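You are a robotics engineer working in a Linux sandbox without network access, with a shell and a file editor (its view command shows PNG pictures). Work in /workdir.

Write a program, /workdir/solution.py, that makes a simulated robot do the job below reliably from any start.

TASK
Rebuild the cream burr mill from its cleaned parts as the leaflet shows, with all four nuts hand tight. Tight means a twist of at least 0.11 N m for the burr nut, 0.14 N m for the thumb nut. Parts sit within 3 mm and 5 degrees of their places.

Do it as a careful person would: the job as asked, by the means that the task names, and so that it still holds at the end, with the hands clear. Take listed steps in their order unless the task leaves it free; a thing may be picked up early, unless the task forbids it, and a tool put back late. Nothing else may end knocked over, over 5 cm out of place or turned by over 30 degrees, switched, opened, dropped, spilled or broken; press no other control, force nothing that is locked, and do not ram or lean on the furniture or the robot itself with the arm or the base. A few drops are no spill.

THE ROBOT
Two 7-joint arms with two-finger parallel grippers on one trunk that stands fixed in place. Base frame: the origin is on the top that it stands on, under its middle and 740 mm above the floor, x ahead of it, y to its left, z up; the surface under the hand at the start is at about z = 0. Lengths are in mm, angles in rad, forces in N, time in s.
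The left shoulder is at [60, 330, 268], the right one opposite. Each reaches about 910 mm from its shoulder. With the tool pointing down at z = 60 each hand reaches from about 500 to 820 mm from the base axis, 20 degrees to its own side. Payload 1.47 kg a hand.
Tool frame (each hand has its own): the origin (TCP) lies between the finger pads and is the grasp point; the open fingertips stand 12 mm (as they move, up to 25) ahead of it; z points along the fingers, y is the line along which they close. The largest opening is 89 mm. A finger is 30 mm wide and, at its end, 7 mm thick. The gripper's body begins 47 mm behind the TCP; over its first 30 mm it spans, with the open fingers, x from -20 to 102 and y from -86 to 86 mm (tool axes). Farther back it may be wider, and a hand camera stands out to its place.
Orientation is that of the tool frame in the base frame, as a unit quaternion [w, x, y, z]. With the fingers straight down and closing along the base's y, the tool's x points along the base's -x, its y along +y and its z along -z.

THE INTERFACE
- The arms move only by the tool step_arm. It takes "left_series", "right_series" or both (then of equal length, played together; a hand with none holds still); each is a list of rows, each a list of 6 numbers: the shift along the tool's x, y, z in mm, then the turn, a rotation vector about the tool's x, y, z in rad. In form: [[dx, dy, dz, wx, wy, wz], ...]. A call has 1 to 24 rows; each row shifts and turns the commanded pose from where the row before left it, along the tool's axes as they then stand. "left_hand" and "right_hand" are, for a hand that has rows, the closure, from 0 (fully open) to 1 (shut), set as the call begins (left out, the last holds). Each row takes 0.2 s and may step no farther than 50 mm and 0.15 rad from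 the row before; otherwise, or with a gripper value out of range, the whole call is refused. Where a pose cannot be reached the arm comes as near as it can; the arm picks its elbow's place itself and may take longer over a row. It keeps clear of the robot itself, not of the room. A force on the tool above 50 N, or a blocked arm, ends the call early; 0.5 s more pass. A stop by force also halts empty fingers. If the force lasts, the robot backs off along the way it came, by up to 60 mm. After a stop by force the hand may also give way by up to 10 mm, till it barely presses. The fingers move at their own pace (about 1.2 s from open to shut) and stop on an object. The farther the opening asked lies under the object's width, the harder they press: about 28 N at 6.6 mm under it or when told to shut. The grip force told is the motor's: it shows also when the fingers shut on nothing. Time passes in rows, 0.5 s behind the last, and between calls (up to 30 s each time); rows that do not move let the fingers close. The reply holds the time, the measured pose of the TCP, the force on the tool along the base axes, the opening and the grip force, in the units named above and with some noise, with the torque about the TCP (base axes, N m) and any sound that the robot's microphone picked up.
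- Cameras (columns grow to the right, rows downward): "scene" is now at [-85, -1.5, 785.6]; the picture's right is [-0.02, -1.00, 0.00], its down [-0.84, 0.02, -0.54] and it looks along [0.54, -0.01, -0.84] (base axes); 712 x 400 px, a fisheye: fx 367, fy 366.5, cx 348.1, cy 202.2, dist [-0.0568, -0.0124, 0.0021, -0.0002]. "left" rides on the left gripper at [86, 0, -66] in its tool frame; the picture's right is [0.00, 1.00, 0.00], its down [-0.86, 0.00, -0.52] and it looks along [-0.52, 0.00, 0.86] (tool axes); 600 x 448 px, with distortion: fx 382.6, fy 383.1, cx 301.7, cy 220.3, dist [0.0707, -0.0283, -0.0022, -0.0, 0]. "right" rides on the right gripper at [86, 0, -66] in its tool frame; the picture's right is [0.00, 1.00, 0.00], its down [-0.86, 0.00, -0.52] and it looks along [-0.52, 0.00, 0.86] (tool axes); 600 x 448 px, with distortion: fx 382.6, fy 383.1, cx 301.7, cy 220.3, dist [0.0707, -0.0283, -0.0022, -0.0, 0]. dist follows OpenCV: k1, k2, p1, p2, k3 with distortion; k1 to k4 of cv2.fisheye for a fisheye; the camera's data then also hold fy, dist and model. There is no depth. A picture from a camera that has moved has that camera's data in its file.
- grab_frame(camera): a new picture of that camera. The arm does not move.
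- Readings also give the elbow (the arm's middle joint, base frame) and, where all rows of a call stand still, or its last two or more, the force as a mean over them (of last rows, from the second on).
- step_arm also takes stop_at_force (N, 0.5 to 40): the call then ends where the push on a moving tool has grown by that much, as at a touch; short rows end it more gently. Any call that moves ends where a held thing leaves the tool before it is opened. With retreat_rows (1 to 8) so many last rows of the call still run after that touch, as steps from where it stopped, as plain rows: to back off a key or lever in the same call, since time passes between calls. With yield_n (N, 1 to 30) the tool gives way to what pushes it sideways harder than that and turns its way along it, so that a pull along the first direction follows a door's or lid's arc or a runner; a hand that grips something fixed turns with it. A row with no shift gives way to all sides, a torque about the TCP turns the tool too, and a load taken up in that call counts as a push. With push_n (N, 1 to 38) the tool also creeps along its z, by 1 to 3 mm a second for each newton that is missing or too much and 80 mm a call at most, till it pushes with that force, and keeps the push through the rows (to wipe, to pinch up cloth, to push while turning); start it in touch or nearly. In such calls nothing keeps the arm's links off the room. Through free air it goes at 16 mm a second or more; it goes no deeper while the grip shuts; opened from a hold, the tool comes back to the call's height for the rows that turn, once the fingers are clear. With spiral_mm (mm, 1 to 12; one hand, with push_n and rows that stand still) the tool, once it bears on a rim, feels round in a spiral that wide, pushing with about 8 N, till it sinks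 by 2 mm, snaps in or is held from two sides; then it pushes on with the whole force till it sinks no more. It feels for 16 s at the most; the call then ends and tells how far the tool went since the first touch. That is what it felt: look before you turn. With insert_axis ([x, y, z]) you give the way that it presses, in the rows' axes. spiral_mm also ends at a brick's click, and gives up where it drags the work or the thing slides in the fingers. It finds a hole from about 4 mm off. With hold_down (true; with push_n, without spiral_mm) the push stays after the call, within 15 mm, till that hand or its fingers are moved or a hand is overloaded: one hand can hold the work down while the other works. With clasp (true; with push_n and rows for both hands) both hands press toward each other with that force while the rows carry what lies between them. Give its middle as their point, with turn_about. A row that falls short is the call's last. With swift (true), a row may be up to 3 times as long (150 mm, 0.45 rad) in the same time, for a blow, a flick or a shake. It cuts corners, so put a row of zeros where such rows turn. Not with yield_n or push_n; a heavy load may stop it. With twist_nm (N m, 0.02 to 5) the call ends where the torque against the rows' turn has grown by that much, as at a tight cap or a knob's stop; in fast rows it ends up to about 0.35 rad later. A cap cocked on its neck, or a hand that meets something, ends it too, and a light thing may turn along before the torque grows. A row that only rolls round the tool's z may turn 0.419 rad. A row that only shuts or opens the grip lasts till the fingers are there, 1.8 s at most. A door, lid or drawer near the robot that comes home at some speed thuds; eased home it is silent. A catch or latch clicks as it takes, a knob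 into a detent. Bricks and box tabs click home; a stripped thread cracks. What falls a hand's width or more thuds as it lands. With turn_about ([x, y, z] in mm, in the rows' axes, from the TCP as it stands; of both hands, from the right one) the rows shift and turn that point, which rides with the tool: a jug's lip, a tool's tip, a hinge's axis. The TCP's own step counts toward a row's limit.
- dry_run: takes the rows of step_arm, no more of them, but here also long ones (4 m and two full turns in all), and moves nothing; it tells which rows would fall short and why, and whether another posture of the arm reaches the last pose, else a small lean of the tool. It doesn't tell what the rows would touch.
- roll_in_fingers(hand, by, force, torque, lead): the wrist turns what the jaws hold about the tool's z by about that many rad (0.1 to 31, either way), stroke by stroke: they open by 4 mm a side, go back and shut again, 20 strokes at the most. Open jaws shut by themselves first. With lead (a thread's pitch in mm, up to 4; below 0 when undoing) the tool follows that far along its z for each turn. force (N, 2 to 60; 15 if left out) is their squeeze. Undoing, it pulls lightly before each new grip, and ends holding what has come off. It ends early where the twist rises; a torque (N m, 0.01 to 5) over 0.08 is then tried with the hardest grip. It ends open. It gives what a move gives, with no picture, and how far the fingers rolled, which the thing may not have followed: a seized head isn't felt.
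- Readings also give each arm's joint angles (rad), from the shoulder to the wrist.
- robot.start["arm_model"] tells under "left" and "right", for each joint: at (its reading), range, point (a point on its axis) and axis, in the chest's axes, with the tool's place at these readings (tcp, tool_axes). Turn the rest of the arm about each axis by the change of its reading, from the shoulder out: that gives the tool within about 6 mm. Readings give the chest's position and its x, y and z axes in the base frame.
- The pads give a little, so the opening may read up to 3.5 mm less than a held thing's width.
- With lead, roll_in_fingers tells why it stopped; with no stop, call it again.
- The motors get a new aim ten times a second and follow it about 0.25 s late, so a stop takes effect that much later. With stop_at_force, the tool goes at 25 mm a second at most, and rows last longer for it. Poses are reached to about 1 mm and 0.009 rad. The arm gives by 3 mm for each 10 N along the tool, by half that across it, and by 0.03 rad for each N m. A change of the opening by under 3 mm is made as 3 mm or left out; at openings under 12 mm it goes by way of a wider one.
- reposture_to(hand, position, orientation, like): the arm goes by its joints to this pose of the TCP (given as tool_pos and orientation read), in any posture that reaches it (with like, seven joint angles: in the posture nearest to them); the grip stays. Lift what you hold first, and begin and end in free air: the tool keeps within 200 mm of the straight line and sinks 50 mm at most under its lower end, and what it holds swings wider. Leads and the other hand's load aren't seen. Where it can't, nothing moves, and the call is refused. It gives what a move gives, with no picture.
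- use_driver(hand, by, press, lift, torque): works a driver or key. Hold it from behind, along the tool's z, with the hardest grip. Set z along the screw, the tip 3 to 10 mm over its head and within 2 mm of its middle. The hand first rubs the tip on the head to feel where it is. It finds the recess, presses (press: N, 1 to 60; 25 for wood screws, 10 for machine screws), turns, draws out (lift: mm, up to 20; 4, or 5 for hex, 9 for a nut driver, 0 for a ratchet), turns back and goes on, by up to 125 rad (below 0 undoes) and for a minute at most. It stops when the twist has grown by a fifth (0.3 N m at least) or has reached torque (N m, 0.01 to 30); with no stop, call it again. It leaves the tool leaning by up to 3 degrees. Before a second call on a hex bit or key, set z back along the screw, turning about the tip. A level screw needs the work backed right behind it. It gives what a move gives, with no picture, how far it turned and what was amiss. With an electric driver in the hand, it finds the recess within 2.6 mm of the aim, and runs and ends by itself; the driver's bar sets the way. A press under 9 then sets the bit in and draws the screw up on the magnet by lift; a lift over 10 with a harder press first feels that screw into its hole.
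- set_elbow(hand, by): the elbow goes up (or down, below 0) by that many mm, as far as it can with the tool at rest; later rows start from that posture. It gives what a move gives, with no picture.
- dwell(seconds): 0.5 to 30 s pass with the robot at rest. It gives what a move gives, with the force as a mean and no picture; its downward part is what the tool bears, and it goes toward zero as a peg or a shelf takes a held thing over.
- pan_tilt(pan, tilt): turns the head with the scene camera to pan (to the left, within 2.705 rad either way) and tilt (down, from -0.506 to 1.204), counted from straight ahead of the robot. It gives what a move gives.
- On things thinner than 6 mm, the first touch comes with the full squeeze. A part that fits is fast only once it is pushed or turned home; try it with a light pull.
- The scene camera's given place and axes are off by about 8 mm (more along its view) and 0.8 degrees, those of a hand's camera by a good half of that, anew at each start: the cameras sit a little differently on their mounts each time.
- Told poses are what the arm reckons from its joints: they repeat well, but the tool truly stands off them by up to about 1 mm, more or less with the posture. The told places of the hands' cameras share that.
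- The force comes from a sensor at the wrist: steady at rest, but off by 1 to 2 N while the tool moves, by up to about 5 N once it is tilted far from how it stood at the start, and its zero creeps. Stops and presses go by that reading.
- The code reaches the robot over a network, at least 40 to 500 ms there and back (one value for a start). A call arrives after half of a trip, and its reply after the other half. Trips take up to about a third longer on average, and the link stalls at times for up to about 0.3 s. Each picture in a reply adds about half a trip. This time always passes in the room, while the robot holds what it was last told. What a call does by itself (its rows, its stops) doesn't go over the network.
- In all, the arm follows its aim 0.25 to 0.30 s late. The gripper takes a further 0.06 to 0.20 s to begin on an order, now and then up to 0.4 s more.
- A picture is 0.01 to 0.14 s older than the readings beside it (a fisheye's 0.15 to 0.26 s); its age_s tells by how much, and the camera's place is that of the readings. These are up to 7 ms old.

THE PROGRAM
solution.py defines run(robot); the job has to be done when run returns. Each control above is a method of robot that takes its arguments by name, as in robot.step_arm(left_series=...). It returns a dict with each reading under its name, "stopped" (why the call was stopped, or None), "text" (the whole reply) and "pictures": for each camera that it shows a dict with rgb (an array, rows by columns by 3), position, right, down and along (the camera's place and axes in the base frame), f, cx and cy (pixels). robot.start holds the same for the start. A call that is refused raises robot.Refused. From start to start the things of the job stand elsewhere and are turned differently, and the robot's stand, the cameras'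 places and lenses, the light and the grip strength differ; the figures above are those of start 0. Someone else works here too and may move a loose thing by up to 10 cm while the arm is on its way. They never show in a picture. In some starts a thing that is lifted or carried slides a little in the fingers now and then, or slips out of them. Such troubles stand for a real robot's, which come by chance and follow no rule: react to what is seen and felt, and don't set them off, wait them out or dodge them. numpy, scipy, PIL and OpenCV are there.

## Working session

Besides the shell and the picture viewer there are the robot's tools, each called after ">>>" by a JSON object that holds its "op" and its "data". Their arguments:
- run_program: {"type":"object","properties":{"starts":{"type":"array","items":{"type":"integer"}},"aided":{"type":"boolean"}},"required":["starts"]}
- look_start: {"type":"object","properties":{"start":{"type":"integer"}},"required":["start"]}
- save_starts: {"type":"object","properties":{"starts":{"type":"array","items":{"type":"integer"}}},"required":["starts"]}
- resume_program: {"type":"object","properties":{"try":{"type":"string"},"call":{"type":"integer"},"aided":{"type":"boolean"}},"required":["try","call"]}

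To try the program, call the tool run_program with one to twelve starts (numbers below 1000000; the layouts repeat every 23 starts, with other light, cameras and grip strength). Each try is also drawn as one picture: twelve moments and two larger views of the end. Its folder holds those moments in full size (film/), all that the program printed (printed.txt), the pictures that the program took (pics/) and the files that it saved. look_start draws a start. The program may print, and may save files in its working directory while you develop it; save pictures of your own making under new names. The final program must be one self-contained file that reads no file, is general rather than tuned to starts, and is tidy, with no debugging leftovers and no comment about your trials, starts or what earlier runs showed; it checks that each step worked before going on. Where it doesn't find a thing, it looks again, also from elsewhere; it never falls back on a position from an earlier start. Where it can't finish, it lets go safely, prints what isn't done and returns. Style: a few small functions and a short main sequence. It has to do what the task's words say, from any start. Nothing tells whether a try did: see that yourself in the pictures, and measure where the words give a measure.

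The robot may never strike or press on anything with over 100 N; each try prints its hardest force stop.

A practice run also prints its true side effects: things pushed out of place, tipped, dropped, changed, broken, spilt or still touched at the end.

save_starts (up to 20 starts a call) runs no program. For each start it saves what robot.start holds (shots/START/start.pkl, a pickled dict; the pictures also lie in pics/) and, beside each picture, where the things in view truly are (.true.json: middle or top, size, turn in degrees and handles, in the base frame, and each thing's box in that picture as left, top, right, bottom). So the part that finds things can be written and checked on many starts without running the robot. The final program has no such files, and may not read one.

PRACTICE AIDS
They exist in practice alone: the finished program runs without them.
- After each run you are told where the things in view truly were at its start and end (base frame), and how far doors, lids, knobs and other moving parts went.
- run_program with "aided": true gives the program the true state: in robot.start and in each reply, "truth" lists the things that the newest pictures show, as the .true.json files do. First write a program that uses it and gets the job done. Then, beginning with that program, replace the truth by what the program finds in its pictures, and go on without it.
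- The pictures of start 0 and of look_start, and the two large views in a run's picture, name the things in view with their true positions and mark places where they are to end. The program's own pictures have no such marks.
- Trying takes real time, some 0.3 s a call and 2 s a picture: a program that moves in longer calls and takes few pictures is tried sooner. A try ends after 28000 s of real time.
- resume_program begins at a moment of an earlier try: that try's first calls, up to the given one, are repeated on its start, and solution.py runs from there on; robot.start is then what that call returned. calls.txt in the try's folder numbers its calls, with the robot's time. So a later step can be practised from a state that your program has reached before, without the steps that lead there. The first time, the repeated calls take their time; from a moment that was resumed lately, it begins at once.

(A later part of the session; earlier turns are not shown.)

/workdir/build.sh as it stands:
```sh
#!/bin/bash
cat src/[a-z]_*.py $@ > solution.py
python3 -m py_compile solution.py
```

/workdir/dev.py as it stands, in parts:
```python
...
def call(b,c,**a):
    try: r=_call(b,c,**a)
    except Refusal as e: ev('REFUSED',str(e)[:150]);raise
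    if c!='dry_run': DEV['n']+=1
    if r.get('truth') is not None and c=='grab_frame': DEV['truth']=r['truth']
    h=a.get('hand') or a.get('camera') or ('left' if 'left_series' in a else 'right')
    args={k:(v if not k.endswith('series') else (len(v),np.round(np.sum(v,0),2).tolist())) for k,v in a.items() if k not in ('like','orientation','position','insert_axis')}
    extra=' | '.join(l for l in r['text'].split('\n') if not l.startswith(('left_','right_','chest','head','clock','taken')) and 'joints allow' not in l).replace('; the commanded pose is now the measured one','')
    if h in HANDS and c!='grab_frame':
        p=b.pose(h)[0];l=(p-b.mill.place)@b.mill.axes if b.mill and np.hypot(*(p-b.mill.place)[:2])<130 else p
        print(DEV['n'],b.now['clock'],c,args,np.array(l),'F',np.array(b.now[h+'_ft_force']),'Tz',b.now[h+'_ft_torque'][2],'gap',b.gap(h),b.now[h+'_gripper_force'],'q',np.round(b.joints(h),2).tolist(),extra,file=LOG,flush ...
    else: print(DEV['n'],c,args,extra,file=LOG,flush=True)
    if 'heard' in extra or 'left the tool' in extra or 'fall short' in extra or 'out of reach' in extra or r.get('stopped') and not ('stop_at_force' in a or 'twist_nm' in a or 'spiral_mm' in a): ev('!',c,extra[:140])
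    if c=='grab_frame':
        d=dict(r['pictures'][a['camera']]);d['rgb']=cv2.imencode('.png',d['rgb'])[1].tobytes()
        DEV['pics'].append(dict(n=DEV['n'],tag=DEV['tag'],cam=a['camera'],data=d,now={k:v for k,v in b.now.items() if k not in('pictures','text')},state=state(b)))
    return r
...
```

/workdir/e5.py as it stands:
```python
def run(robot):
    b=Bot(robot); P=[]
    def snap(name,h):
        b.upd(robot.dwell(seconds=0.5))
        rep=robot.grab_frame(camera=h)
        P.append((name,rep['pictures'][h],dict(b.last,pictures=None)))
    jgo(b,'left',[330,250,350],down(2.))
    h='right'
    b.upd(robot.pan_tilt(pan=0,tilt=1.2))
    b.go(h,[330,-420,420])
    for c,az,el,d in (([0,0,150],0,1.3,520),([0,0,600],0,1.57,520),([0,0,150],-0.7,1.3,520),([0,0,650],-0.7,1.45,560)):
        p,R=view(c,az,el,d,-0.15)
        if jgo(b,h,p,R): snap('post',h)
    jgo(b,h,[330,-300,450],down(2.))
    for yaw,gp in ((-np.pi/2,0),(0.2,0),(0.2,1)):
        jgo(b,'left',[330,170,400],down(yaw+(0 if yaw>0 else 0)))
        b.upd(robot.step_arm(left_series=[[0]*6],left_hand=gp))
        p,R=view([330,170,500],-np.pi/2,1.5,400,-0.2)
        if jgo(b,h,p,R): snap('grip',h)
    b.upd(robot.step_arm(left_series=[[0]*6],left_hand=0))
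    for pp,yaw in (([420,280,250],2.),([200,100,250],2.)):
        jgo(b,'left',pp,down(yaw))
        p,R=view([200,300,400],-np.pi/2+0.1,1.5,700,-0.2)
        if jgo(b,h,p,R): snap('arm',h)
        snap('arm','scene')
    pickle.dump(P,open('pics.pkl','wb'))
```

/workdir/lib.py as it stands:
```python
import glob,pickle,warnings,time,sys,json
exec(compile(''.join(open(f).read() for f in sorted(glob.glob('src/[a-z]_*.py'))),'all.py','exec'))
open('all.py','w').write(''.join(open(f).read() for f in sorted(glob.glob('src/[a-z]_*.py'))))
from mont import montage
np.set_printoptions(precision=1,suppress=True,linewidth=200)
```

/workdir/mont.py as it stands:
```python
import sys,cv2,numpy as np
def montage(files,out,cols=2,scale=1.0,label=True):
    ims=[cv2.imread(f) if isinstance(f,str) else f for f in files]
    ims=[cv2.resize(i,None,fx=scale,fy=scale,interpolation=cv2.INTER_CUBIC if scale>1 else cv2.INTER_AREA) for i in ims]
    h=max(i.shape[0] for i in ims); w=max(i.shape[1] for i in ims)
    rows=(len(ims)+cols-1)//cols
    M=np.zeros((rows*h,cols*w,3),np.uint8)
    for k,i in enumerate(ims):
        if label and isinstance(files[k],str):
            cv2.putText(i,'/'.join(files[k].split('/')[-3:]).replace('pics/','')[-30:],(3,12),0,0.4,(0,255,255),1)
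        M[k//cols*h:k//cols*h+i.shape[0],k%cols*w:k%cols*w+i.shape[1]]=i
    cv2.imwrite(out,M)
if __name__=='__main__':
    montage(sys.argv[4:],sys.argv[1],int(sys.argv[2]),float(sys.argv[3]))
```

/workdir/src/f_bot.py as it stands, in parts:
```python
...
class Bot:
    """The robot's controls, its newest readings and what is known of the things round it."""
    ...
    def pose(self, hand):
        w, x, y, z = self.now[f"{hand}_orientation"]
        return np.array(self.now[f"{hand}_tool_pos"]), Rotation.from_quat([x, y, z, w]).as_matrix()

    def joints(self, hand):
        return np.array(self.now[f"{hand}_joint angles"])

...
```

```bash
cd /workdir; cat runs/024_start2/ev.txt | cut -c1-170 | head -130
```

```text
55 mount left [ 1.3  0.3 -2.9] [-1.2 -1.6 -7.8]
55 mount right [-0.3 -2.3 -0. ] [-0.1  1.5  8.9]
55 survey 11 pics, missing []
55 STEP 0 dosing cup t=82 real=59
55  take left pitch 0.0 cost 0.6 [ 138.2 -105.5]
62   spot 2.5 e(0.8,1.8,0.0) 0.60/1.00 c0.51
67   spot 0.6 e(0.3,1.9,0.0) 0.57/1.00 c0.33
73   spot 0.4 e(-0.2,1.8,0.0) 0.51/1.00 c0.40
76  took 54.1 23.4 [0.4 0.  0.3]
82   grip [-0.4 -0.1  0.7] e(-0.4,-0.2,0.4) 0.54/0.75
82   mill [-4.2 -4.9  0.1] e(-2.0,-2.3,0.1) y0.7 0.49/0.51
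90   grip [-0.1 -0.1  0. ] e(-0.2,0.1,0.8) 0.51/0.75
90   mill [-0.2 -0.4  0.4] e(-2.1,-2.4,0.4) y0.1 0.29/0.27
95   lower [ -0.1 -92.9  19.3] F [0.3 0.7 0.7]
97   lower [ -2.4 -94.5  13.1] F [ 2.1 -0.5 -0.3]
99 STEP 1 chute t=180 real=124
99  take left pitch 0.0 cost 0.2 [544.4 -57. ]
103   spot 3.5 e(0.1,2.4,0.0) y-0.2 0.67/1.00 c0.95
108   spot 0.6 e(-0.2,1.9,0.0) y-0.4 0.60/1.00 c0.84
114   spot 0.7 e(-0.3,1.2,0.0) y-0.5 0.56/1.00 c0.42
117  took 22.1 27.8 [-0.3 -0.2 -0.3]
126   grip [-0.3  0.1 -0.1] e(0.8,0.5,-0.1) y0.3 0.51/0.41
126   mill [ 0.1  1.  -0. ] e(-2.0,-1.6,-0.0) y0.4 0.60/0.33
132   grip [-0.1  0.1  0.2] e(0.5,0.6,0.5) y0.1 0.54/0.41
132   mill [0.1 0.2 0.3] e(-1.9,-1.3,0.3) y0.3 0.50/0.33
139   lower [ -1.2 -78.   97.2] F [0.2 0.8 0.3]
141   lower [ -1.1 -78.5  76. ] F [0.8 0.6 1.2]
143 STEP 2 sweeper wheel t=259 real=180
143  take left pitch 0.0 cost 0.5 [320.9 -87.8]
147   spot 5.9 e(-1.2,0.1,0.0) 0.64/1.00 c0.99
152   spot 0.8 e(-0.4,0.3,0.0) 0.53/0.95 c0.91
158   spot 0.5 e(-0.8,0.6,0.0) 0.41/0.80 c0.82
161  took 18.0 24.7 [ 0.4 -0.2  0.5]
168   grip [-0.   0.1  0.7] e(-0.7,0.7,1.0) 0.46/0.69
168   mill [-0.   0.9  1.2] e(-1.9,-0.2,1.2) y-0.0 0.55/0.50
175   grip [-0.1 -0.1  0.1] e(-0.9,0.3,1.7) 0.44/0.70
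175   mill [-0.2 -0.1  1.3] e(-2.1,-0.4,1.3) y0.0 0.54/0.49
180   lower [ -0.4   0.6 164.1] F [1.5 0.6 0.1]
182   lower [ -0.4   0.5 125.7] F [0.3 0.1 1. ]
184 STEP 3 cone burr t=324 real=232
184  take left pitch 0.0 cost 0.3 [ 188.5 -219. ]
189   spot 6.1 e(-0.7,-0.3,0.0) 0.47/1.00 c0.95
194   x spotted it is not where it was
195   x take it is not where it was
195   x carry_out it is not where it was
200 STEP 3 cone burr t=350 real=246
200  take left pitch 0.0 cost 0.5 [ 237.  -150.6]
203   spot 4.0 e(0.9,0.9,0.0) 0.41/1.00 c0.82
208   spot 1.0 e(0.0,1.5,0.0) 0.30/1.00 c0.93
214   spot 0.5 e(-0.4,1.7,0.0) 0.26/1.00 c0.70
217  took 32.0 23.6 [-0.8 -0.1 -0.2]
223   grip [ 0.2  0.2 -0.1] e(-1.0,1.0,-0.1) 0.29/0.71
223   mill [2.8 1.9 1.2] e(0.8,1.6,1.2) y-0.3 0.58/0.68
230   grip [-0.  -0.1 -0.1] e(-1.3,1.8,0.0) 0.32/0.70
230   mill [-0.2 -0.1  1.4] e(0.7,1.5,1.4) y-0.3 0.56/0.66
235   lower [  0.4  -0.7 170.1] F [-0.8  0.   0.3]
237   lower [  1.1  -1.5 138.5] F [0.6 0.  0.9]
239 STEP 4 burr nut t=408 real=296
239  take left pitch 0.0 cost 0.6 [177.9  45. ]
245   spot 1.5 e(-0.5,2.4,0.0) 0.66/1.00 c0.68
250   spot 1.0 e(-0.9,1.4,0.0) 0.65/1.00 c0.86
256   spot 0.3 e(-1.2,1.4,0.0) 0.50/1.00 c0.93
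259  took 20.7 25.7 [-1.1 -0.1  0.4]
268   grip [ 0.1  0.1 -0.1] e(-0.6,-0.7,0.9) 0.43/0.50
268   mill [-2.  -0.4  0.9] e(-1.4,1.1,0.9) y-0.3 0.50/0.58
273   grip [-0.1  0.1  0.1] e(-0.4,-1.0,0.4) 0.44/0.46
273   mill [-0.2  0.   1.3] e(-1.7,1.1,1.3) y-0.1 0.51/0.58
278   lower [  1.3   1.  167.3] F [ 0.6 -0.8  0.8]
469   screwed 191 calls Tz -0.14
471 STEP 5 spacer t=886 real=890
471  take right pitch 0.0 cost 0.8 [ 452.5 -505.1]
479   spot 5.4 e(-0.9,0.8,0.0) 0.57/1.00 c0.35
484   spot 0.7 e(-0.4,0.4,-0.0) 0.56/1.00 c0.22
490   spot 0.3 e(-0.1,0.3,-0.0) 0.41/1.00 c0.10
493  took 12.9 23.6 [-0.1 -0.1 -0.1]
493   x fit the hand does not get to the seat
493   x carry_out the hand does not get to the seat
496   grip [0.1 0.  0.6] e(0.4,0.1,-0.2) 0.40/0.44
498   lower 0.581542142667292 F [-0.7  0.2  0.7]
500 STEP 5 spacer t=940 real=924
500  take right pitch 0.0 cost 0.3 [ 425.4 -534.7]
503   spot 0.9 e(0.9,-0.4,0.0) 0.65/1.00 c0.45
507   spot 0.8 e(0.1,-0.1,0.0) 0.54/1.00 c0.21
511   spot 0.1 e(0.2,-0.0,0.0) 0.43/1.00 c0.12
514  took 13.9 23.1 [-0.1 -0.1  1.1]
521   grip [-0.  -0.   0.7] e(-0.0,1.2,-0.1) 0.36/0.46
521   mill [ 3.2 -1.   0.2] e(1.5,-0.0,0.2) y-0.0 0.55/0.60
527   grip [ 0.  -0.   0.2] e(-0.3,0.5,0.5) 0.35/0.46
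527   mill [-0.1  0.1  0.2] e(1.4,0.1,0.2) y-0.0 0.48/0.54
532   lower [ -0.5  44.6 158.5] F [-0.5  0.3  0.8]
534   lower [  0.3  42.6 124.2] F [-0.5  0.   0.7]
536 STEP 6 spacer t=999 real=980
536  take left pitch 0.0 cost 2.6 [ 171.6 -382.8]
541 REFUSED reposture_to was refused: it found no way there; nothing moved
542 ! step_arm left hand out of reach, approached as far as the arm can: row 21 (row 21: the arm would meet the other arm; short by 8.0 mm and 0.017 rad)
543   spot 3.7 e(0.4,1.4,0.0) 0.64/1.00 c0.41
544 ! step_arm left hand out of reach, approached as far as the arm can: row 1 (row 1: the arm would meet the other arm; short by 6.0 mm and 0.0 rad)
545 ! step_arm left hand out of reach, approached as far as the arm can: row 1 (row 1: the arm would meet the other arm; short by 9.0 mm and 0.0 rad)
546 ! step_arm left hand out of reach, approached as far as the arm can: row 1 (row 1: the arm would meet the other arm; short by 9.0 mm and 0.0 rad)
547 ! step_arm left hand out of reach, approached as far as the arm can: row 1 (row 1: the arm would meet the other arm; short by 9.0 mm and 0.0 rad)
548   x take the hand does not get there
548   x carry_out the hand does not get there
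552 STEP 6 spacer t=1026 real=995
552  take left pitch 0.0 cost 2.3 [ 171.6 -382.7]
554 REFUSED reposture_to was refused: it found no way there; nothing moved
555 ! step_arm left hand out of reach, approached as far as the arm can: row 8 (row 8: the arm would meet the other arm; short by 5.0 mm and 0.017 rad)
556   spot 3.6 e(0.6,1.3,0.0) 0.63/1.00 c0.37
557 ! step_arm left hand out of reach, approached as far as the arm can: row 1 (row 1: the arm would meet the other arm; short by 9.0 mm and 0.0 rad)
558 ! step_arm left hand out of reach, approached as far as the arm can: row 1 (row 1: the arm would meet the other arm; short by 8.0 mm and 0.0 rad)
559 ! step_arm left hand out of reach, approached as far as the arm can: row 1 (row 1: the arm would meet the other arm; short by 9.0 mm and 0.0 rad)
560 ! step_arm left hand out of reach, approached as far as the arm can: row 1 (row 1: the arm would meet the other arm; short by 9.0 mm and 0.0 rad)
560   x take the hand does not get there
560   x carry_out the hand does not get there
564 STEP 6 spacer t=1044 real=1005
564  take left pitch 0.0 cost 2.3 [ 171.6 -382.9]
566 REFUSED reposture_to was refused: it found no way there; nothing moved
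567 ! step_arm left hand out of reach, approached as far as the arm can: row 8 (row 8: the arm would meet the other arm; short by 4.0 mm and 0.017 rad)
568   spot 4.0 e(0.1,1.2,0.0) 0.62/1.00 c0.41
569 ! step_arm left hand out of reach, approached as far as the arm can: row 1 (row 1: the arm would meet the other arm; short by 9.0 mm and 0.0 rad)
570 ! step_arm left hand out of reach, approached as far as the arm can: row 1 (row 1: the arm would meet the other arm; short by 9.0 mm and 0.0 rad)
571 ! step_arm left hand out of reach, approached as far as the arm can: row 1 (row 1: the arm would meet the other arm; short by 9.0 mm and 0.0 rad)
572 ! step_arm left hand out of reach, approached as far as the arm can: row 1 (row 1: the arm would meet the other arm; short by 9.0 mm and 0.0 rad)
572   x take the hand does not get there
572   x carry_out the hand does not get there
576 STEP 6 spacer t=1061 real=1015
576  take left pitch 0.0 cost 2.3 [ 171.4 -382.4]
578 REFUSED reposture_to was refused: it found no way there; nothing moved
580   spot 3.3 e(0.5,2.0,0.0) 0.62/1.00 c0.33
581 ! step_arm left hand out of reach, approached as far as the arm can: row 1 (row 1: the arm would meet the other arm; short by 10.0 mm and 0.0 rad)
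582 ! step_arm left hand out of reach, approached as far as the arm can: row 1 (row 1: the arm would meet the other arm; short by 10.0 mm and 0.0 rad)
```

```bash
cd /workdir && sed -n '276,300p;440,472p' runs/024_start2/log.txt | sed 's/step_arm //; s/left_series/S/; s/left_hand/H/' | cut -c1-235; nproc
```

```text
276 458.0 {'S': (1, [-0.02, 0.2, 0.33, 0.0, 0.0, -0.0]), 'stop_at_force': 6} [ -1.2  -0.4 204.3] F [ 0.6 -0.3  0.2] Tz 0.01 gap 20.7 24.8 q [1.04, 0.83, -0.16, 0.89, 0.12, 1.43, 2.21] 
277 459.0 {'S': (1, [-0.35, 0.49, -1.07, -0.01, -0.0, 0.01]), 'stop_at_force': 6} [ -0.9   1.  206.2] F [ 0.7 -0.1  0.5] Tz 0.0 gap 20.7 24.5 q [1.04, 0.83, -0.16, 0.91, 0.12, 1.42, 2.2] 
278 461.5 {'S': (10, [-0.01, -0.08, 14.33, 0.0, 0.0, 0.0]), 'stop_at_force': 4} [  0.4   1.  197.7] F [ 0.6 -0.8  0.8] Tz 0.0 gap 20.7 24.3 q [1.04, 0.83, -0.16, 0.93, 0.12, 1.39, 2.2] stopped in row 8 (left hand): the force on the too
279 463.4 {'S': (5, [0.0, 0.0, 0.0, 0.0, 0.0, 1.8]), 'twist_nm': 0.07} [  0.4   1.  197.3] F [ 1.5 -5.8 -1.1] Tz 0.03 gap 20.7 25.4 q [0.89, 0.82, 0.14, 0.94, -0.1, 1.38, 0.49] 
280 465.3 {'S': (1, [0.0, 0.0, 0.0, 0.0, 0.0, 0.0]), 'H': 0.6775280898876405} [  0.4   1.  197.2] F [ 0.3 -0.3  0.9] Tz 0.01 gap 27.9 0.1 q [0.89, 0.82, 0.14, 0.94, -0.1, 1.38, 0.49] 
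281 467.5 {'S': (7, [0.0, 0.0, 0.0, 0.0, 0.0, -2.4])} [ -1.2   1.1 198.2] F [ 0.5 -0.5  0.4] Tz 0.01 gap 27.9 0.1 q [1.09, 0.83, -0.25, 0.93, 0.18, 1.4, 2.78] 
282 468.6 {'S': (1, [-1.35, -0.99, 0.86, 0.0, 0.0, 0.0])} [  1.2   0.9 197. ] F [0.5 0.  0.5] Tz 0.0 gap 27.9 0.0 q [1.09, 0.84, -0.25, 0.92, 0.18, 1.4, 2.78] 
283 470.3 {'S': (1, [0.0, 0.0, 0.0, 0.0, 0.0, 0.0]), 'H': 0.8685393258426967} [  0.9   1.4 197.2] F [ 2.  -0.1  0.4] Tz -0.02 gap 20.7 24.2 q [1.09, 0.84, -0.25, 0.92, 0.18, 1.4, 2.78] 
284 473.1 {'S': (6, [0.0, 0.0, 0.0, 0.0, 0.0, 2.4]), 'twist_nm': 0.07} [  0.4   0.3 196.7] F [-1.6  3.5  1.2] Tz 0.01 gap 20.7 24.5 q [0.89, 0.83, 0.14, 0.93, -0.11, 1.39, 0.5] 
285 475.1 {'S': (1, [0.0, 0.0, 0.0, 0.0, 0.0, 0.0]), 'H': 0.6775280898876405} [  0.5   0.2 196.6] F [0.6 0.1 0.7] Tz 0.0 gap 28.9 0.1 q [0.89, 0.83, 0.14, 0.93, -0.11, 1.39, 0.49] 
286 477.3 {'S': (7, [0.0, 0.0, 0.0, 0.0, 0.0, -2.4])} [  0.6   0.9 197.1] F [0.4 0.1 0.1] Tz 0.0 gap 28.9 0.1 q [1.08, 0.84, -0.24, 0.92, 0.18, 1.4, 2.78] 
287 478.4 {'S': (1, [0.03, 0.22, 0.24, 0.0, 0.0, 0.0])} [  0.7   0.7 197. ] F [0.6 0.  0.2] Tz 0.0 gap 28.9 0.0 q [1.08, 0.83, -0.24, 0.93, 0.18, 1.4, 2.78] 
288 479.9 {'S': (1, [0.0, 0.0, 0.0, 0.0, 0.0, 0.0]), 'H': 0.8685393258426967} [  0.6   0.9 197. ] F [ 1.3 -0.3  0.2] Tz -0.01 gap 20.7 22.8 q [1.08, 0.83, -0.24, 0.93, 0.18, 1.4, 2.78] 
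289 482.4 {'S': (6, [0.0, 0.0, 0.0, 0.0, 0.0, 2.4]), 'twist_nm': 0.07} [  0.5   0.6 196.4] F [0.3 0.1 0.3] Tz 0.02 gap 20.7 22.6 q [0.88, 0.82, 0.15, 0.94, -0.12, 1.38, 0.5] 
290 483.6 {'S': (1, [0.0, 0.0, 0.0, 0.0, 0.0, 0.0]), 'H': 0.6775280898876405} [  0.5   0.5 196.4] F [ 0.3 -0.3  0.4] Tz 0.0 gap 29.2 0.0 q [0.89, 0.82, 0.15, 0.94, -0.12, 1.38, 0.5] 
291 485.9 {'S': (6, [0.0, 0.0, 0.0, 0.0, 0.0, -2.39])} [  1.    0.7 196.7] F [ 0.2 -0.3  0.5] Tz 0.01 gap 29.2 0.0 q [1.08, 0.84, -0.23, 0.92, 0.17, 1.4, 2.78] 
292 487.1 {'S': (1, [0.23, 0.6, 0.31, 0.0, 0.0, 0.0])} [ -0.1   1.2 196.5] F [ 0.3 -0.2  0.2] Tz 0.0 gap 29.2 0.1 q [1.08, 0.83, -0.23, 0.92, 0.17, 1.4, 2.78] 
293 489.9 {'S': (1, [0.0, 0.0, 0.0, 0.0, 0.0, 0.0]), 'H': 0.8685393258426967} [  0.8   1.2 195.2] F [ 0.  -2.5  0.3] Tz 0.0 gap 20.7 27.0 q [1.08, 0.84, -0.23, 0.92, 0.17, 1.4, 2.78] 
294 492.7 {'S': (6, [0.0, 0.0, 0.0, 0.0, 0.0, 2.4]), 'twist_nm': 0.07} [  0.6   0.8 194.7] F [-0.8 -1.4  0.3] Tz -0.02 gap 20.7 27.5 q [0.88, 0.83, 0.16, 0.93, -0.12, 1.39, 0.5] 
295 494.9 {'S': (1, [0.0, 0.0, 0.0, 0.0, 0.0, 0.0]), 'H': 0.6775280898876405} [  0.4   1.  196.3] F [0.5 0.  0.3] Tz 0.0 gap 28.9 0.2 q [0.88, 0.82, 0.16, 0.94, -0.12, 1.38, 0.5] 
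296 497.2 {'S': (7, [0.0, 0.0, 0.0, 0.0, 0.0, -2.4])} [ -0.    1.6 196.1] F [ 0.7 -0.4  0.3] Tz 0.0 gap 28.9 0.0 q [1.08, 0.84, -0.23, 0.92, 0.17, 1.4, 2.79] 
297 498.4 {'S': (1, [-0.07, -0.76, 0.19, 0.0, 0.0, 0.0])} [  0.8   0.8 196.2] F [ 0.8 -0.4  0.3] Tz 0.01 gap 28.9 0.1 q [1.08, 0.84, -0.23, 0.92, 0.17, 1.4, 2.78] 
298 499.8 {'S': (1, [0.0, 0.0, 0.0, 0.0, 0.0, 0.0]), 'H': 0.8685393258426967} [  0.7   1.2 196.1] F [ 3.  -2.9  0.3] Tz 0.0 gap 20.7 23.0 q [1.08, 0.83, -0.23, 0.94, 0.16, 1.38, 2.78] 
299 501.2 {'S': (6, [0.0, 0.0, 0.0, 0.0, 0.0, 2.4]), 'twist_nm': 0.07} [  0.8   1.  196. ] F [ 0.4 -0.5  0.1] Tz 0.02 gap 20.7 22.6 q [1.04, 0.82, -0.14, 0.94, 0.1, 1.38, 2.3] stopped in row 3 (left hand): the torque grew by the amount
300 502.5 {'S': (1, [0.0, 0.0, 0.0, 0.0, 0.0, 0.0]), 'H': 0.6775280898876405} [  0.8   1.  195.9] F [0.2 0.  0.1] Tz 0.0 gap 28.9 0.0 q [1.04, 0.82, -0.14, 0.94, 0.1, 1.38, 2.3] 
440 828.4 {'S': (1, [0.0, 0.0, 0.0, 0.0, 0.0, 0.0]), 'H': 0.6775280898876405} [ -0.1   1.2 191.3] F [ 0.  -0.4 -0.2] Tz 0.0 gap 28.9 0.0 q [0.98, 0.82, -0.04, 0.96, 0.03, 1.36, 1.93] 
441 829.9 {'S': (3, [0.0, 0.0, 0.0, 0.0, 0.0, -0.9])} [ -0.2   1.4 191.5] F [ 0.  -0.1  0. ] Tz 0.01 gap 28.9 0.1 q [1.06, 0.82, -0.19, 0.95, 0.14, 1.37, 2.79] 
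442 830.9 {'S': (1, [-0.32, -0.63, 0.7, 0.0, 0.0, 0.0])} [  0.3   1.1 191. ] F [-0.2 -0.3  0.1] Tz -0.01 gap 28.9 0.1 q [1.06, 0.83, -0.19, 0.95, 0.14, 1.37, 2.79] 
443 832.4 {'S': (1, [0.0, 0.0, 0.0, 0.0, 0.0, 0.0]), 'H': 0.8685393258426967} [  1.    1.1 191.1] F [ 1.3 -0.1  0.5] Tz -0.01 gap 20.7 22.5 q [1.06, 0.83, -0.19, 0.95, 0.14, 1.37, 2.79] 
444 837.9 {'S': (23, [0.0, 0.0, 0.0, 0.0, 0.0, 0.9]), 'twist_nm': 0.18} [  1.    0.7 190.9] F [-0.1 -0.6  0.2] Tz -0.01 gap 20.7 22.8 q [0.99, 0.82, -0.04, 0.95, 0.03, 1.36, 1.94] 
445 839.1 {'S': (1, [0.0, 0.0, 0.0, 0.0, 0.0, 0.0]), 'H': 0.6775280898876405} [  1.    0.7 190.8] F [-0.2 -0.4  0.1] Tz -0.01 gap 28.9 0.1 q [0.99, 0.82, -0.04, 0.95, 0.03, 1.36, 1.94] 
446 840.6 {'S': (3, [0.0, 0.0, 0.0, 0.0, 0.0, -0.9])} [  0.8   0.6 190.7] F [-0.1 -0.2 -0.1] Tz 0.0 gap 28.9 0.1 q [1.06, 0.83, -0.19, 0.95, 0.14, 1.37, 2.8] 
447 841.7 {'S': (1, [0.03, 0.54, 0.08, 0.0, 0.0, 0.0])} [  0.5   0.7 191. ] F [-0.1 -0.5  0. ] Tz 0.0 gap 28.9 0.0 q [1.06, 0.83, -0.19, 0.95, 0.14, 1.37, 2.79] 
448 843.1 {'S': (1, [0.0, 0.0, 0.0, 0.0, 0.0, 0.0]), 'H': 0.8685393258426967} [  0.4   1.  191. ] F [-0.1 -0.1  0.2] Tz -0.01 gap 20.7 22.5 q [1.06, 0.83, -0.19, 0.95, 0.14, 1.37, 2.79] 
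449 848.6 {'S': (23, [0.0, 0.0, 0.0, 0.0, 0.0, 0.9]), 'twist_nm': 0.18} [  0.1   1.  190.6] F [ 0.2 -0.4  0.2] Tz 0.02 gap 20.7 22.4 q [0.99, 0.82, -0.04, 0.96, 0.03, 1.36, 1.94] 
450 850.0 {'S': (1, [0.0, 0.0, 0.0, 0.0, 0.0, 0.0]), 'H': 0.6775280898876405} [  0.1   1.  190.5] F [0.  0.1 0.3] Tz 0.01 gap 27.9 0.1 q [0.99, 0.82, -0.04, 0.96, 0.03, 1.36, 1.94] 
451 851.5 {'S': (3, [0.0, 0.0, 0.0, 0.0, 0.0, -0.9])} [  0.    1.  190.6] F [-0.1  0.   0. ] Tz 0.0 gap 27.9 0.0 q [1.06, 0.83, -0.19, 0.95, 0.14, 1.37, 2.79] 
452 852.6 {'S': (1, [-0.35, -0.22, 0.16, 0.0, 0.0, 0.0])} [  0.1   1.  190.4] F [-0.3 -0.1  0.1] Tz 0.0 gap 27.9 0.0 q [1.06, 0.83, -0.19, 0.95, 0.14, 1.37, 2.79] 
453 854.1 {'S': (1, [0.0, 0.0, 0.0, 0.0, 0.0, 0.0]), 'H': 0.8685393258426967} [  1.    1.2 190.6] F [-0.1 -0.3  0.2] Tz -0.01 gap 20.7 24.0 q [1.06, 0.83, -0.19, 0.94, 0.14, 1.37, 2.79] 
454 859.5 {'S': (23, [0.0, 0.0, 0.0, 0.0, 0.0, 0.9]), 'twist_nm': 0.18} [  1.2   0.8 190.4] F [-1.6 -2.   0. ] Tz 0.07 gap 20.7 24.9 q [0.99, 0.82, -0.04, 0.95, 0.04, 1.36, 1.94] 
455 860.8 {'S': (1, [0.0, 0.0, 0.0, 0.0, 0.0, 0.0]), 'H': 0.6775280898876405} [  0.5   1.4 190.6] F [ 0.1 -0.5  0.1] Tz 0.02 gap 28.9 0.1 q [0.98, 0.82, -0.04, 0.96, 0.04, 1.36, 1.94] 
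456 862.4 {'S': (3, [0.0, 0.0, 0.0, 0.0, 0.0, -0.9])} [  0.5   1.2 190.6] F [-0.2  0.5 -0.3] Tz 0.01 gap 28.9 0.1 q [1.06, 0.83, -0.19, 0.96, 0.14, 1.37, 2.79] 
457 863.5 {'S': (1, [0.13, -0.06, 0.33, 0.0, 0.0, 0.0])} [  0.7   1.4 190.6] F [-0.1  0.   0. ] Tz 0.0 gap 28.9 0.2 q [1.06, 0.83, -0.19, 0.95, 0.14, 1.37, 2.79] 
458 865.0 {'S': (1, [0.0, 0.0, 0.0, 0.0, 0.0, 0.0]), 'H': 0.8685393258426967} [  0.8   1.3 190.7] F [-0.6  0.1  0. ] Tz 0.01 gap 20.7 22.4 q [1.06, 0.83, -0.19, 0.95, 0.14, 1.37, 2.79] 
459 869.6 {'S': (23, [0.0, 0.0, 0.0, 0.0, 0.0, 0.9]), 'twist_nm': 0.18} [  0.7   1.1 190.5] F [ 0.1 -0.3  0.1] Tz -0.07 gap 20.7 28.1 q [1.02, 0.82, -0.12, 0.96, 0.09, 1.36, 2.38] stopped in row 13 (left hand): the torque grew by the a
460 871.1 {'S': (1, [0.0, 0.0, 0.0, 0.0, 0.0, 0.0]), 'H': 0.6775280898876405} [  0.7   1.1 190.5] F [ 0.1 -0.4  0.1] Tz 0.01 gap 28.9 0.1 q [1.02, 0.82, -0.12, 0.96, 0.09, 1.36, 2.38] 
461 872.3 {'S': (2, [0.0, 0.0, 0.0, 0.0, 0.0, -0.44])} [  1.4   0.7 190.4] F [ 0.  -0.1  0. ] Tz 0.0 gap 28.9 0.1 q [1.06, 0.83, -0.19, 0.96, 0.14, 1.37, 2.79] 
462 873.4 {'S': (1, [0.57, 0.82, 0.22, 0.0, 0.0, 0.0])} [ -0.    1.5 190.6] F [ 0.2 -0.1  0.2] Tz 0.01 gap 28.9 0.0 q [1.06, 0.82, -0.19, 0.96, 0.14, 1.36, 2.79] 
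463 875.1 {'S': (1, [0.0, 0.0, 0.0, 0.0, 0.0, 0.0]), 'H': 0.8685393258426967} [  0.3   1.1 190.7] F [-0.9 -0.3  0.3] Tz -0.01 gap 20.7 22.5 q [1.06, 0.82, -0.19, 0.96, 0.14, 1.36, 2.79] 
464 876.4 {'S': (23, [0.0, 0.0, 0.0, 0.0, 0.0, 0.9]), 'twist_nm': 0.18} [ -0.1   1.  190.6] F [-1.5  0.1  0.3] Tz -0.11 gap 20.7 23.2 q [1.06, 0.82, -0.18, 0.96, 0.14, 1.36, 2.75] stopped in row 3 (left hand): the torque grew by the am
465 877.9 {'S': (1, [0.0, 0.0, 0.0, 0.0, 0.0, 0.0]), 'H': 0.6775280898876405} [ -0.1   1.  190.6] F [-0.1 -0.3  0. ] Tz 0.0 gap 27.9 0.1 q [1.06, 0.82, -0.18, 0.96, 0.14, 1.36, 2.75] 
466 879.0 {'S': (1, [0.0, 0.0, 0.0, 0.0, 0.0, -0.04])} [  0.2   0.8 190.3] F [ 0.2 -0.2  0.1] Tz 0.01 gap 27.9 0.2 q [1.06, 0.82, -0.19, 0.96, 0.14, 1.36, 2.79] 
467 880.0 {'S': (1, [-0.35, 0.1, 0.18, 0.0, 0.0, 0.0])} [  0.1   0.8 190.3] F [ 0.  -0.1  0. ] Tz 0.01 gap 27.9 0.1 q [1.06, 0.82, -0.19, 0.96, 0.14, 1.36, 2.79] 
468 881.5 {'S': (1, [0.0, 0.0, 0.0, 0.0, 0.0, 0.0]), 'H': 0.8685393258426967} [  0.8   1.1 190.6] F [-1.3 -0.5  0.7] Tz 0.0 gap 20.7 25.2 q [1.06, 0.83, -0.19, 0.95, 0.14, 1.37, 2.79] 
469 882.8 {'S': (23, [0.0, 0.0, 0.0, 0.0, 0.0, 0.9]), 'twist_nm': 0.18} [  0.6   1.1 190.5] F [-0.6 -0.2  0.3] Tz -0.14 gap 20.7 24.9 q [1.06, 0.83, -0.18, 0.95, 0.14, 1.37, 2.76] stopped in row 3 (left hand): the torque grew by the am
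470 884.1 {'S': (1, [0.0, 0.0, 0.0, 0.0, 0.0, 0.0]), 'H': 0.6775280898876405} [  0.6   1.1 190.5] F [-0.2  0.1 -0.2] Tz 0.01 gap 27.9 0.1 q [1.06, 0.83, -0.19, 0.95, 0.14, 1.37, 2.77] 
471 886.3 {'S': (2, [-0.23, 0.01, -31.9, 0.0, 0.0, 0.0]), 'stop_at_force': 10} [  0.4   1.4 222.2] F [-0.2 -0.3  0. ] Tz 0.0 gap 27.9 0.2 q [1.05, 0.84, -0.18, 0.84, 0.14, 1.47, 2.78] 
472 888.6 reposture_to {'hand': 'left'} [ 16.9  -2.1 517.4] F [0.2 0.3 0.5] Tz -0.03 gap 27.9 0.1 q [1.01, 0.41, -0.05, 0.92, 0.05, 1.18, 1.87] 
2
```

```bash
cd /workdir && ls -l --time-style=full-iso runs/014_start*/film.png runs/014_start12/solution.py runs/013_start1/film.png | awk '{print $7,$9}'; tail -1 runs/014_start12/calls.txt; tail -2 runs/024_start2/ev.txt; ls -l runs/024_start2; du -sh runs/024_start2; df -h /workdir | tail -1
```

```text
00:00:00.000000000 runs/013_start1/film.png
00:00:00.000000000 runs/014_start12/film.png
22:07:58.261878157 runs/014_start12/solution.py
00:00:00.000000000 runs/014_start13/film.png
00:00:00.000000000 runs/014_start14/film.png
00:00:00.000000000 runs/014_start15/film.png
00:00:00.000000000 runs/014_start16/film.png
00:00:00.000000000 runs/014_start17/film.png
00:00:00.000000000 runs/014_start18/film.png
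00:00:00.000000000 runs/014_start19/film.png
00:00:00.000000000 runs/014_start20/film.png
00:00:00.000000000 runs/014_start21/film.png
00:00:00.000000000 runs/014_start22/film.png
110 132.8 s grab_frame
610   x carry_out the hand does not get there
616 END real=1048 cpu=26
total 24700
-rw-r--r-- 1 agent agent    13321 Jan  1  1970 calls.txt
-rw-r--r-- 1 agent agent    10508 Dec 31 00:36 ev.txt
drwxr-xr-x 2 agent agent     4096 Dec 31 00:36 film
-rw-r--r-- 1 agent agent   987107 Jan  1  1970 film.png
-rw-r--r-- 1 agent agent   113538 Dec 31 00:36 log.txt
drwxr-xr-x 2 agent agent     4096 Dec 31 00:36 pics
-rw-r--r-- 1 agent agent 24033639 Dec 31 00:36 pics.pkl
-rw-r--r-- 1 agent agent      507 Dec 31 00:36 printed.txt
-rw-r--r-- 1 agent agent    80417 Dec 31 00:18 solution.py
-rw-r--r-- 1 agent agent    28128 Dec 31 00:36 states.pkl
52M	runs/024_start2
/dev/vda        252G  2.9G   79G   4% /
```

```bash
cd /workdir && cat > z1.py <<'EOF'
def run(robot):
    b=Bot(robot);h='right';D=[]
    def go(tag,rows,**o):
        r=b.call('step_arm',right_series=rows,**o);p,ax=b.pose(h)
        D.append((tag,rows,o,p,ax,r['stopped'],b.joints(h),b.now['clock'],b.now['right_ft_force'],b.now['right_ft_torque']))
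    Z=[0.]*6
    D.append(('start',[],{},*b.pose(h),None,b.joints(h),0,Z[:3],Z[:3]))
    for i in range(8): go('zero',[Z])
    for i in range(6): go('zero3',[Z]*3)
    for i in range(8): go('grip',[Z],right_hand=0.5+0.2*(i%2))
    for i in range(10): go('small',[[0.3,0,0,0,0,0]])
    for i in range(10): go('pm',[[0,5*(-1)**i,0,0,0,0]])
    for i in range(10): go('pmz',[[0,0,5*(-1)**i,0,0,0]]*3,stop_at_force=6)
    for i in range(6): go('roll',[[0,0,0,0,0,-.4*(-1)**i]]*4)
    for i in range(4):
        b.call('dwell',seconds=.5);D.append(('dwell',[],{},*b.pose(h),None,b.joints(h),b.now['clock'],b.now['right_ft_force'],b.now['right_ft_torque']))
    print([k for k in b.now if k.startswith('right')],b.now['right_orientation'],b.now['right_ft_torque'])
    pickle.dump(D,open('d.pkl','wb'))
EOF
./build.sh dev.py z1.py
```

```text
(no output)
```

>>> {"op": "run_program", "data": {"starts": [2], "aided": true}}

```text
start 2: the program ran to its end; ended at 81 s after 62 calls; force stops 0; side effects: none; picture: runs/025_start2/film.png
truly, at the start (base frame, mm): burr mill middle [416.0, -218.0, 86.0], turned -106.0 degrees; dosing cup middle [135.0, -108.0, 26.0], turned -9.0 degrees; chute middle [544.0, -63.0, 17.0], turned 77.0 degrees; sweeper wheel middle [317.0, -91.0, 7.0], turned -90.0 degrees; cone burr middle [184.0, -222.0, 10.0], turned 46.0 degrees; burr carrier middle [354.0, -415.0, 8.0], turned 48.0 degrees; spacer middle [448.0, -506.0, 8.0], turned 155.0 degrees; bean tube middle [422.0, 234.0, 35.0], turned -76.0 degrees; bean tube stopper middle [328.0, 176.0, 15.0], turned 106.0 degrees; burr nut middle [177.0, 42.0, 9.0], turned 14.0 degrees; thumb nut middle [374.0, -593.0, 13.0], turned 116.0 degrees; thumb nut middle [363.0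, -646.0, 13.0], turned 77.0 degrees; leaflet middle [583.0, -607.0, 133.0], turned -93.0 degrees
truly, at the end (base frame, mm): burr mill middle [416.0, -218.0, 86.0], turned -106.0 degrees; dosing cup middle [135.0, -108.0, 26.0], turned -9.0 degrees; chute middle [544.0, -63.0, 17.0], turned 77.0 degrees; sweeper wheel middle [317.0, -91.0, 7.0], turned -90.0 degrees; cone burr middle [184.0, -222.0, 10.0], turned 46.0 degrees; burr carrier middle [354.0, -415.0, 8.0], turned 48.0 degrees; spacer middle [448.0, -506.0, 8.0], turned 155.0 degrees; bean tube middle [422.0, 234.0, 35.0], turned -76.0 degrees; bean tube stopper middle [328.0, 176.0, 15.0], turned 106.0 degrees; burr nut middle [177.0, 42.0, 9.0], turned 14.0 degrees; thumb nut middle [374.0, -593.0, 13.0], turned 116.0 degrees; thumb nut middle [363.0, -646.0, 13.0], turned 77.0 degrees; leaflet middle [583.0, -607.0, 133.0], turned -93.0 degrees
['right_tool_pos', 'right_orientation', 'right_ft_force', 'right_ft_torque', 'right_finger_gap', 'right_gripper_force', 'right_joint angles', 'right_elbow', 'right_mean force', "right joints allow a turn about the tool's z of"] [0.002, -0.003, 1.0, 0.002] [0.01, -0.01, 0.01]
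```

```bash
cd /workdir && cat > z1a.py <<'EOF'
from lib import *
np.set_printoptions(precision=2)
D=pickle.load(open('runs/025_start2/d.pkl','rb'))
p,R=D[0][3:5]
for tag,rows,o,m,ax,st,q,t,F,T in D:
    for r in rows:
        p=p+R@r[:3];R=R@Rotation.from_rotvec(r[3:]).as_matrix()
    print(tag,t,m-p,(Rotation.from_matrix(ax@R.T).as_rotvec()*1000).round(),np.array(T))
EOF
python3 z1a.py; ls -l --time-style=full-iso runs/014_start*/pics.pkl | awk '{print $7}' | tr '\n' ' '
```

```text
start 0 [0. 0. 0.] [0. 0. 0.] [0. 0. 0.]
zero 0.9 [0. 0. 0.] [0. 0. 0.] [0.01 0.03 0.  ]
zero 2.0 [0. 0. 0.] [0. 0. 0.] [-0.01  0.04  0.  ]
zero 3.1 [0. 0. 0.] [0. 0. 0.] [ 0.01 -0.02  0.  ]
zero 4.2 [0. 0. 0.] [0. 0. 0.] [0.   0.01 0.  ]
zero 5.2 [0. 0. 0.] [0. 0. 0.] [ 0.01 -0.01  0.  ]
zero 6.2 [0. 0. 0.] [0. 0. 0.] [ 0.02 -0.01  0.  ]
zero 7.3 [0. 0. 0.] [0. 0. 0.] [-0.02  0.01  0.  ]
zero 8.4 [0. 0. 0.] [0. 0. 0.] [-0.02 -0.02  0.  ]
zero3 9.9 [0. 0. 0.] [0. 0. 0.] [-0.01 -0.01  0.  ]
zero3 11.4 [0. 0. 0.] [0. 0. 0.] [0.02 0.06 0.  ]
zero3 12.8 [0. 0. 0.] [0. 0. 0.] [0. 0. 0.]
zero3 14.3 [0. 0. 0.] [0. 0. 0.] [ 0.   -0.01  0.  ]
zero3 15.8 [0. 0. 0.] [0. 0. 0.] [0. 0. 0.]
zero3 17.2 [0. 0. 0.] [0. 0. 0.] [0. 0. 0.]
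grip 18.9 [0. 0. 0.] [0. 0. 0.] [0.02 0.02 0.  ]
grip 20.4 [0. 0. 0.] [0. 0. 0.] [0.01 0.01 0.  ]
grip 21.8 [0.1 0.  0. ] [ 0. -2. -0.] [-0.01  0.    0.  ]
grip 23.3 [ 0.1  0.  -0.1] [ 0. -2. -0.] [0.01 0.01 0.  ]
grip 24.8 [ 0.1  0.  -0.1] [ 0. -2. -0.] [0.01 0.01 0.  ]
grip 26.3 [ 0.1 -0.1 -0.1] [ 0. -2. -0.] [0.02 0.01 0.  ]
grip 27.7 [ 0.1 -0.1 -0.2] [ 0. -2. -0.] [ 0.01 -0.01  0.  ]
grip 29.2 [ 0.1 -0.1 -0.2] [ 0. -2. -0.] [ 0.   -0.01  0.  ]
small 30.3 [ 0.4 -0.1 -0.2] [ 0. -2. -0.] [ 0.02 -0.01 -0.01]
small 31.4 [ 0.7 -0.1 -0.2] [ 0. -2. -0.] [ 0.03  0.01 -0.01]
small 32.4 [0.1 0.4 0. ] [ 0. -2. -0.] [ 0.04 -0.01  0.01]
small 33.5 [0.5 0.4 0. ] [ 0. -2. -0.] [ 0.   -0.02  0.  ]
small 34.6 [ 0.  -0.5  0.1] [ 0. -2. -0.] [ 0.   -0.04  0.01]
small 35.6 [-0.3  0.  -0.3] [ 0. -2. -0.] [ 0.03 -0.02  0.01]
small 36.7 [ 0.  -0.1 -0.4] [ 0. -2. -0.] [0.   0.   0.01]
small 37.8 [ 0.3 -0.1 -0.4] [ 0. -2. -0.] [ 0.02 -0.02  0.01]
small 38.8 [ 0.6 -0.1 -0.4] [ 0. -2. -0.] [0.01 0.01 0.01]
small 39.9 [ 0.1  0.3 -0.4] [ 0. -2. -0.] [0.01 0.01 0.  ]
pm 41.0 [-0.2  -0.1  -0.41] [0. 0. 0.] [ 0.04 -0.01  0.  ]
pm 42.1 [ 0.   0.  -0.1] [ 2. -2. -0.] [-0.01 -0.01  0.01]
pm 43.2 [-0.2  -0.3  -0.41] [0. 0. 0.] [ 0.01 -0.02  0.01]
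pm 44.3 [ 0.1  0.  -0.2] [ 2. -2. -0.] [-0.01  0.    0.01]
pm 45.4 [-0.1   0.1  -0.21] [0. 0. 0.] [0. 0. 0.]
pm 46.4 [ 0.  -0.1 -0.3] [ 2. -2. -0.] [0.   0.   0.01]
pm 47.5 [ 0.   -0.1  -0.21] [0. 0. 0.] [ 0.02 -0.01  0.  ]
pm 48.5 [ 0.  -0.1 -0.2] [ 2. -2. -0.] [0.04 0.   0.01]
pm 49.6 [-0.2   0.   -0.41] [0. 0. 0.] [0.   0.01 0.01]
pm 50.7 [-0.1  0.2 -0.1] [ 2. -2. -0.] [0.   0.   0.01]
pmz 52.2 [-0.1  -0.23 -0.1 ] [2. 0. 0.] [ 0.   -0.02  0.01]
pmz 53.7 [-0.1  0.4  0.1] [ 0. -2. -0.] [ 0.03 -0.02  0.01]
pmz 55.1 [-0.1  -0.03 -0.3 ] [2. 0. 0.] [0.02 0.   0.01]
pmz 56.6 [-0.2  0.3  0.4] [ 0. -2. -0.] [0.01 0.   0.  ]
pmz 58.1 [0.   0.27 0.4 ] [0. 0. 0.] [0.02 0.03 0.01]
pmz 59.6 [-0.5 -0.6  0.4] [ 0. -2. -0.] [0.02 0.   0.01]
pmz 61.0 [-0.1   0.37 -0.2 ] [0. 0. 0.] [-0.02 -0.01  0.01]
pmz 62.5 [ 0.   0.2 -0.1] [ 0. -2. -0.] [0.   0.02 0.  ]
pmz 63.9 [ 0.2   0.17 -0.  ] [2. 0. 0.] [-0.02 -0.03  0.  ]
pmz 65.4 [0.  0.3 0.6] [ 0. -2. -0.] [ 0.01 -0.02  0.  ]
roll 67.1 [-0.2  0.2  0.3] [1. 0. 2.] [-0.02  0.01  0.02]
roll 68.8 [0.  0.2 0.5] [-0. -2. -4.] [ 0.01 -0.02  0.01]
roll 70.5 [-0.1  0.1  0.1] [-1.  1.  5.] [0.01 0.   0.  ]
roll 72.2 [0.2 0.4 0.2] [ 0. -4. -4.] [0.04 0.01 0.01]
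roll 73.8 [0.2 0.5 0.1] [2. 1. 5.] [-0.01 -0.03  0.01]
roll 75.5 [ 0.1 -0.3 -0.1] [ 2. -6. -0.] [0.   0.01 0.01]
dwell 76.9 [ 0.  -0.5 -0.1] [ 2. -4.  6.] [0.01 0.02 0.01]
dwell 78.2 [ 0.  -0.5 -0.1] [ 2. -4.  6.] [ 0.02 -0.01  0.01]
dwell 79.5 [ 0.  -0.4 -0.1] [ 2. -4.  6.] [0.01 0.   0.01]
dwell 80.9 [ 0.  -0.5 -0.1] [ 2. -4.  6.] [ 0.01 -0.01  0.01]
22:09:26.185007134 22:09:35.629007532 22:09:39.441007693 22:09:27.549007191 22:09:38.789007665 22:09:18.093006792 22:08:20.982296368 22:09:29.925007291 22:09:27.745007199 22:09:40.933007756 22:09:46.037007971 
```

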